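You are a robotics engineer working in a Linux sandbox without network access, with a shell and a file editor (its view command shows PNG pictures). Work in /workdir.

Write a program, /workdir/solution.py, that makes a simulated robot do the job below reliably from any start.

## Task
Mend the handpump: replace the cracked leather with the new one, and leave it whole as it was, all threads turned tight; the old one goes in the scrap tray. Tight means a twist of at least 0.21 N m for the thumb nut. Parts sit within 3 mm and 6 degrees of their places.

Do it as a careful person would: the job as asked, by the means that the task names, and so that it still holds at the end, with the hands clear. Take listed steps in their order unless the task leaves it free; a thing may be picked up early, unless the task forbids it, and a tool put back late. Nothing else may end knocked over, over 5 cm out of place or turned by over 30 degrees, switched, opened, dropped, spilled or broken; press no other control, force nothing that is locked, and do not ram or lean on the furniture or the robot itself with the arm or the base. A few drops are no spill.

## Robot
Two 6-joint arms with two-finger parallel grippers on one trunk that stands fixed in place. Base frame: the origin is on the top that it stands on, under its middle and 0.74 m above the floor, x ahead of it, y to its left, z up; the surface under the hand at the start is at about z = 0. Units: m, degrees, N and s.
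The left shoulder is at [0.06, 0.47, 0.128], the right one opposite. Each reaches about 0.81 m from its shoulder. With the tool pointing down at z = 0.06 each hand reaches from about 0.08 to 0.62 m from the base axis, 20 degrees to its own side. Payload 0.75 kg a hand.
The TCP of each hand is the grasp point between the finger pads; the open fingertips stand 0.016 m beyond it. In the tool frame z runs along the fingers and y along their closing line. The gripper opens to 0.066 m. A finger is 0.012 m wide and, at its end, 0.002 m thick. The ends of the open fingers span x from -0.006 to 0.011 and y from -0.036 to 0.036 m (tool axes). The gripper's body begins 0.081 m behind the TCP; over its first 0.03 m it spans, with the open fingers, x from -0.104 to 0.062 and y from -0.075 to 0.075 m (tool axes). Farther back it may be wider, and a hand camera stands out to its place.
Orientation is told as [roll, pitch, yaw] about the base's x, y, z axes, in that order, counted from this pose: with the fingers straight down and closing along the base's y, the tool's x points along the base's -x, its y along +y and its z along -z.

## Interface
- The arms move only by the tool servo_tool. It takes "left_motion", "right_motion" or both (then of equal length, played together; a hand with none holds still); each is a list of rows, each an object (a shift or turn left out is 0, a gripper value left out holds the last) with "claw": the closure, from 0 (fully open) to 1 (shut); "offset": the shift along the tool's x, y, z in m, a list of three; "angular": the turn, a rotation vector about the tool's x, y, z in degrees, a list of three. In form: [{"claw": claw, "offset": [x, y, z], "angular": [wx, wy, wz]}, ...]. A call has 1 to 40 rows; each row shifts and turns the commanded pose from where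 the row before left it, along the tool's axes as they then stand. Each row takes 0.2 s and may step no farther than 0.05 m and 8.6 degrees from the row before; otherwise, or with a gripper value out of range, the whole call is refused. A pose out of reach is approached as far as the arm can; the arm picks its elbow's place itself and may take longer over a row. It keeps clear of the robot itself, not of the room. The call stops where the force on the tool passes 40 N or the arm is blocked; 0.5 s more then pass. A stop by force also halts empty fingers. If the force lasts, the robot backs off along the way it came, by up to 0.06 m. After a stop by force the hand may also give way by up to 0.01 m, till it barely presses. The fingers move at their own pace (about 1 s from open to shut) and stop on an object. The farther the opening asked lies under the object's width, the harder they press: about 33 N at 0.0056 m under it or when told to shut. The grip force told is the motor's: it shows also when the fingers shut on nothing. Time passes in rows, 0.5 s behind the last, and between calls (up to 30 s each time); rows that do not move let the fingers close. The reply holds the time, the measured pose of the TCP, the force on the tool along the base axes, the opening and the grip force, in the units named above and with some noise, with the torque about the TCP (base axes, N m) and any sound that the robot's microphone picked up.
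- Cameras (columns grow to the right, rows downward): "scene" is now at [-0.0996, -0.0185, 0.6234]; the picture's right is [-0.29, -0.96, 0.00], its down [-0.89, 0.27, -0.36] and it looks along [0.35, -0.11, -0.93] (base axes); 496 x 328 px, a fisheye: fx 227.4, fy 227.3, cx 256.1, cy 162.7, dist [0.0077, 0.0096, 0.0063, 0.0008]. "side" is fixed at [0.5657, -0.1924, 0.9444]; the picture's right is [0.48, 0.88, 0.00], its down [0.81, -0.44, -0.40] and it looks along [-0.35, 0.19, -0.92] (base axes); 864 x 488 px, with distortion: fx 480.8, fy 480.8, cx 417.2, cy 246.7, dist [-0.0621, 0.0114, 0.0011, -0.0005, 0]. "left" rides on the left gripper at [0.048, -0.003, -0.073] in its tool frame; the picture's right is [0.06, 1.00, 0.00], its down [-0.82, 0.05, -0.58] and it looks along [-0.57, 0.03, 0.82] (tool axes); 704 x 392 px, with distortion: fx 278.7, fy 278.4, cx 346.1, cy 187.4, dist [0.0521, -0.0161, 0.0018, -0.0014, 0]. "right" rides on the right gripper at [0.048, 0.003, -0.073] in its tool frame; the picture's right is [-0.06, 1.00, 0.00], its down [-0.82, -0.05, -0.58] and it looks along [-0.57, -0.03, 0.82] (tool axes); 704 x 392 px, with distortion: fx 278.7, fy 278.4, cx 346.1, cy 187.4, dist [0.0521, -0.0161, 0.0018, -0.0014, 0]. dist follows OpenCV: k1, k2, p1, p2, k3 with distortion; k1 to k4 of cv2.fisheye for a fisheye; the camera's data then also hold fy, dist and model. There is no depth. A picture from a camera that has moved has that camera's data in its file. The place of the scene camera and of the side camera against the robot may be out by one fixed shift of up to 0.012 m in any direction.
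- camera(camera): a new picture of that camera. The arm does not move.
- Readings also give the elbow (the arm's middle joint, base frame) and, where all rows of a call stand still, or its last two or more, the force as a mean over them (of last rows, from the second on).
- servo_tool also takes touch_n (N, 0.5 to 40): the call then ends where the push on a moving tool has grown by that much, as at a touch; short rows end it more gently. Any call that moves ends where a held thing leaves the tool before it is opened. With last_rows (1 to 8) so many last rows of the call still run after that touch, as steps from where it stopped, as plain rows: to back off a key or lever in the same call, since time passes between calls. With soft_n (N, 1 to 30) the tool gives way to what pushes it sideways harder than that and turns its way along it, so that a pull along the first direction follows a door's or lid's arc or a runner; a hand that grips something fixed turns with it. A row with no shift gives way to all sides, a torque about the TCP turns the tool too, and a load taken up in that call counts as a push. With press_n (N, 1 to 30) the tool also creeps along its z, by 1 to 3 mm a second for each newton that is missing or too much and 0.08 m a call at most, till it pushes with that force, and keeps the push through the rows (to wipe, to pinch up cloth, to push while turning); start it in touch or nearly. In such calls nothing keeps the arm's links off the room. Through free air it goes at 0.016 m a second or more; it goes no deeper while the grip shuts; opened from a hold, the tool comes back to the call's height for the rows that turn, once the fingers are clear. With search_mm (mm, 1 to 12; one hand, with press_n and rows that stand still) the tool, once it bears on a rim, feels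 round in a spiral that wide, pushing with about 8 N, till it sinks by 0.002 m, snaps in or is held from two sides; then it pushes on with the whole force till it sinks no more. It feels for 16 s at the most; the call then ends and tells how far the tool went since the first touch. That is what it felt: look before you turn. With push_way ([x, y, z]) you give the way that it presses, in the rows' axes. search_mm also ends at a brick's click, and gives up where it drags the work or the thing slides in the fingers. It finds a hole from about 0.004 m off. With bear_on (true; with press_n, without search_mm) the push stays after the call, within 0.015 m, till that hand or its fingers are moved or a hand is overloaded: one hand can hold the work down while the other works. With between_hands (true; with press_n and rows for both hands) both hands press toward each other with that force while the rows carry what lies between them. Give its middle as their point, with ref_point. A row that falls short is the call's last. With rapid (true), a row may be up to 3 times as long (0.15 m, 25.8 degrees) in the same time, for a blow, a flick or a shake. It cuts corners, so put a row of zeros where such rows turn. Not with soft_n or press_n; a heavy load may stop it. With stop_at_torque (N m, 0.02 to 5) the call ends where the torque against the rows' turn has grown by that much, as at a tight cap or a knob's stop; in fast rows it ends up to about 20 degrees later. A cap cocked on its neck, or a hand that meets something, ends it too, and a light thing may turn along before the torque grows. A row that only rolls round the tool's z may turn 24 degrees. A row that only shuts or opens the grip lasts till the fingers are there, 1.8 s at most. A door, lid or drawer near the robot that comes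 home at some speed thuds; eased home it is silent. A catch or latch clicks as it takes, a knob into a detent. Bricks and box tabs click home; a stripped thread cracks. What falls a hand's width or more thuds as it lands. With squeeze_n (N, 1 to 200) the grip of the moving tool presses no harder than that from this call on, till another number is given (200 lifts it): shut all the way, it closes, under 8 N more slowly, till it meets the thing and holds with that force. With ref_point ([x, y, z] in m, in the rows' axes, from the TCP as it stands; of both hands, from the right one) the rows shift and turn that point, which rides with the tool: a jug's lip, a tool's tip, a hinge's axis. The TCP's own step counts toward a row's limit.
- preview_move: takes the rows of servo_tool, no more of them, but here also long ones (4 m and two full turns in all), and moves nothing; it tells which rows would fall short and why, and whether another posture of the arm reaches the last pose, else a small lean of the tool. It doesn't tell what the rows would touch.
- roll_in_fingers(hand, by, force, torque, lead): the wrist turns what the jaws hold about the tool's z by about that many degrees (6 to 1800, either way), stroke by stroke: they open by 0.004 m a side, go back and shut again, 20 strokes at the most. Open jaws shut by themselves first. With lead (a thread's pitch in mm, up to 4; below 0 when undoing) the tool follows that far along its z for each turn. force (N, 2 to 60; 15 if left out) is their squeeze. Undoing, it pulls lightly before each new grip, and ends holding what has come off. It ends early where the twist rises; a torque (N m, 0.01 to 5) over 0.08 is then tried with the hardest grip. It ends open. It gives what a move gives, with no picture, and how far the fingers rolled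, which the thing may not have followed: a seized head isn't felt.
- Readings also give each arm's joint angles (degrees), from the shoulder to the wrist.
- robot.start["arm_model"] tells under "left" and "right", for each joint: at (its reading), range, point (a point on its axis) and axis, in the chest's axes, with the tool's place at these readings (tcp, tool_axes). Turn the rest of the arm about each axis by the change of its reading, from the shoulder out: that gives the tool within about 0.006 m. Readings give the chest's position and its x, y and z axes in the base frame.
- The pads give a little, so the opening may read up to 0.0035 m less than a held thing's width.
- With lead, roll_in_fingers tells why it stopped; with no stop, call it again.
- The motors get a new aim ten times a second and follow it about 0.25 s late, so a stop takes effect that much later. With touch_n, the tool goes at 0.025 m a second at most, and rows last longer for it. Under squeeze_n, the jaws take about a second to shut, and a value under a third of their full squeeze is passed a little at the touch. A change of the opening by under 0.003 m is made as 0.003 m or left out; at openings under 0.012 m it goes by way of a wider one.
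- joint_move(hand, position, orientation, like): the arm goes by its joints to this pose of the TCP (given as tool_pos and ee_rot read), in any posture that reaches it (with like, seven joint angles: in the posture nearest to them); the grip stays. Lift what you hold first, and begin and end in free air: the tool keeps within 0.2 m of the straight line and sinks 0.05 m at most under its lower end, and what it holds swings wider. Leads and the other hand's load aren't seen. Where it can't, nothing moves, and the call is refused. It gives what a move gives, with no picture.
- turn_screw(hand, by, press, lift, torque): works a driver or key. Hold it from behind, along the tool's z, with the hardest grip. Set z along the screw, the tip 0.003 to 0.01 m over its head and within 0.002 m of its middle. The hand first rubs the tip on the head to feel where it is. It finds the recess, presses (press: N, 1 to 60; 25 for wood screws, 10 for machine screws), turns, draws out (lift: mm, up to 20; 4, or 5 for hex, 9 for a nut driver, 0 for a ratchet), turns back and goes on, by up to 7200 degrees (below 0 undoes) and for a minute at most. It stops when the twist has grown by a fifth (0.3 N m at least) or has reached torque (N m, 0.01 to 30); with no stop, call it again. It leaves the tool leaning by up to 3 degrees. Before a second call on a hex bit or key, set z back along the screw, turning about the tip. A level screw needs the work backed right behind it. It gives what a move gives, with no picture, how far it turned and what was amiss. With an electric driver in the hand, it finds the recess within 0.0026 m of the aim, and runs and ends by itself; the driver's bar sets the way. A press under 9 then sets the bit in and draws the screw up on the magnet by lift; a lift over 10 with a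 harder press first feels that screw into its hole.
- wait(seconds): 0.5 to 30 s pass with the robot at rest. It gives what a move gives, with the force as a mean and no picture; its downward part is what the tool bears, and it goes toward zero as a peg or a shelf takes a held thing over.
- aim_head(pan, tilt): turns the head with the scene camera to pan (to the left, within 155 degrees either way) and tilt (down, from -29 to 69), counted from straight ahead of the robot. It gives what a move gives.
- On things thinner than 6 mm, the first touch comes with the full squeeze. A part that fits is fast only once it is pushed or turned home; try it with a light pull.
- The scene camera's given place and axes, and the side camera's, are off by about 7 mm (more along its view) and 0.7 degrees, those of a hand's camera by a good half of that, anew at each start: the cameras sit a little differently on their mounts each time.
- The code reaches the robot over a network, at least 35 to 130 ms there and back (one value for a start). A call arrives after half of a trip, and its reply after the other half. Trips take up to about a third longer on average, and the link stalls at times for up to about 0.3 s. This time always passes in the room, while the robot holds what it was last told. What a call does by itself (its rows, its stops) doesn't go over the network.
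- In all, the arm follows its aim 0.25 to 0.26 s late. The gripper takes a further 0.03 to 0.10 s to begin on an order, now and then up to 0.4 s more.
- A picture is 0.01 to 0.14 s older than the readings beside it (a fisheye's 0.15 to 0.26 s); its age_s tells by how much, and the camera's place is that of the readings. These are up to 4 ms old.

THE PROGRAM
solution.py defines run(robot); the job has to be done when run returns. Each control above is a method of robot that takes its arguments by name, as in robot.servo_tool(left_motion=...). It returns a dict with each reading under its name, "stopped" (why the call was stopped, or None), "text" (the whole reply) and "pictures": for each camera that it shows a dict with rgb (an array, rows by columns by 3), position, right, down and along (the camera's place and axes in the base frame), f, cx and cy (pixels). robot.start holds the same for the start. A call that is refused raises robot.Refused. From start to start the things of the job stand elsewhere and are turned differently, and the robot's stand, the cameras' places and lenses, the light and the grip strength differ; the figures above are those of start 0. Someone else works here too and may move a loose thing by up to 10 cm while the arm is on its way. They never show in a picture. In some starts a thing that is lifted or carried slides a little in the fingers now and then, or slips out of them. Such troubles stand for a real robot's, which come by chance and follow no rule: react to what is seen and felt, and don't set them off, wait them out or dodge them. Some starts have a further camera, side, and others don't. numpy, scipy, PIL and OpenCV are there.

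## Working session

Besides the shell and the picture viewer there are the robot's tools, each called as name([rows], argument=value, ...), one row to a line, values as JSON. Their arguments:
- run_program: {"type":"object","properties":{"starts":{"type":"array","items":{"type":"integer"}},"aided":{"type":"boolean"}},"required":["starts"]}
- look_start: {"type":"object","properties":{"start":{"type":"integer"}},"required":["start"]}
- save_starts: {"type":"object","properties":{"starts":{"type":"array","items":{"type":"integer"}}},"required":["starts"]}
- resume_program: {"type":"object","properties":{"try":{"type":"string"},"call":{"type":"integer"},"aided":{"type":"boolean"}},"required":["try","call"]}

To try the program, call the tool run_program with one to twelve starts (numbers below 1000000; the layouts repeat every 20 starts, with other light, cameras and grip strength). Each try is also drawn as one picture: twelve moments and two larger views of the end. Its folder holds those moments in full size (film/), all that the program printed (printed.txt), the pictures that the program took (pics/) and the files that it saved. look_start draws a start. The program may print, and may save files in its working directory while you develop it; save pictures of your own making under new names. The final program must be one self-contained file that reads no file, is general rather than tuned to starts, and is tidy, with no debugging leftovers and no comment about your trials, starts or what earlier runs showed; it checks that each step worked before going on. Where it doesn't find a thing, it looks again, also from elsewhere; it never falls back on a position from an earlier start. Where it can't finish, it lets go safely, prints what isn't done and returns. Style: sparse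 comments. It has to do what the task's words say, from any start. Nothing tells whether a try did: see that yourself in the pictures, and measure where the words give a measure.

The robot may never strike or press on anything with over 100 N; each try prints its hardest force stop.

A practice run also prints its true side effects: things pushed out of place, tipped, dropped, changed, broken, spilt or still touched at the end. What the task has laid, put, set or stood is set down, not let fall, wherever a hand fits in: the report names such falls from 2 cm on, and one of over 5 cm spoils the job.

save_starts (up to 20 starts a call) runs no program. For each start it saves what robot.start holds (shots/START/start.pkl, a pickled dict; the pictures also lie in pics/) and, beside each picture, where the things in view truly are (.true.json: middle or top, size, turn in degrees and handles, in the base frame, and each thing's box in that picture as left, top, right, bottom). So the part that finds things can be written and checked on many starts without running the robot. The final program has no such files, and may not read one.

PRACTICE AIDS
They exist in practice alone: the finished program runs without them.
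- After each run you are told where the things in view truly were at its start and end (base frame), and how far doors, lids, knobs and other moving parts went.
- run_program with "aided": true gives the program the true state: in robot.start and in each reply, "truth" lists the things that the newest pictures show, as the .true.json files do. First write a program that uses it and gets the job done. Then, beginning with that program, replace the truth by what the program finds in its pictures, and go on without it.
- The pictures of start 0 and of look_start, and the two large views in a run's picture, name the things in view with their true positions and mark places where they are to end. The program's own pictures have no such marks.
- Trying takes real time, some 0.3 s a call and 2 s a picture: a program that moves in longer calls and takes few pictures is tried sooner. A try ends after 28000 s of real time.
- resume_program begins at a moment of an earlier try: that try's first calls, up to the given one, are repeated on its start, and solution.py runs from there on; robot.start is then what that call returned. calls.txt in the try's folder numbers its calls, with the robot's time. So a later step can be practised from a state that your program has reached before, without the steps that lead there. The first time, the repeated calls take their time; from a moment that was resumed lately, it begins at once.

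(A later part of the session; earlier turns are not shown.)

View /workdir/tmp/a.png

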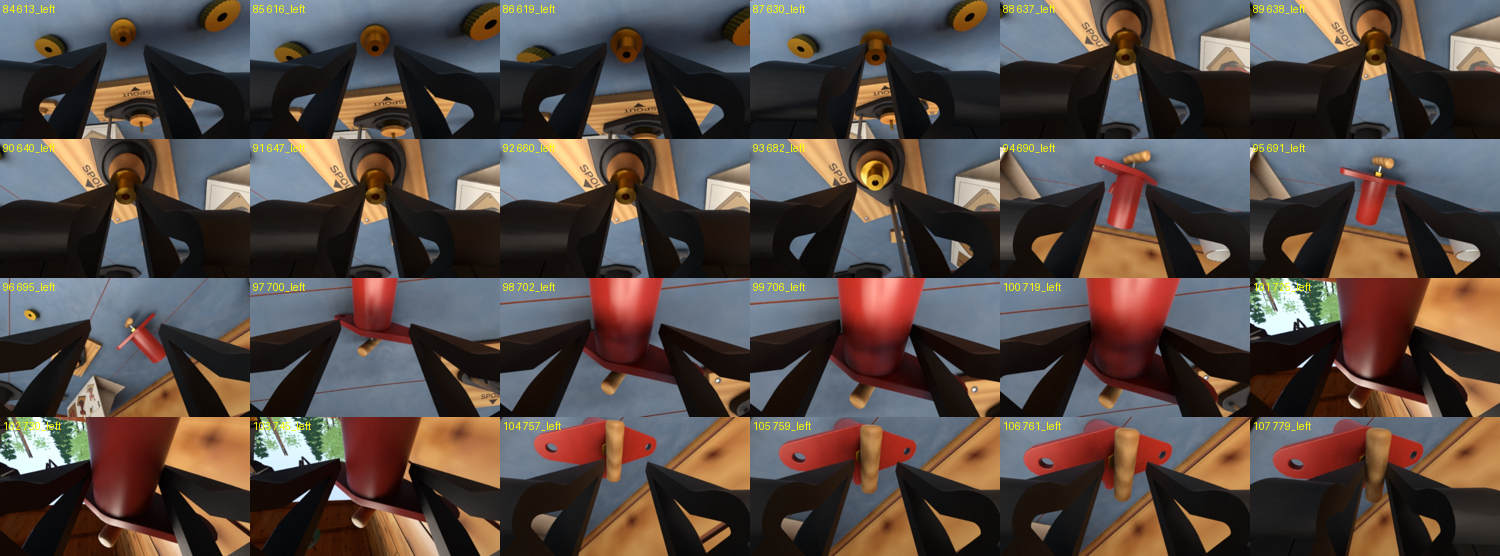

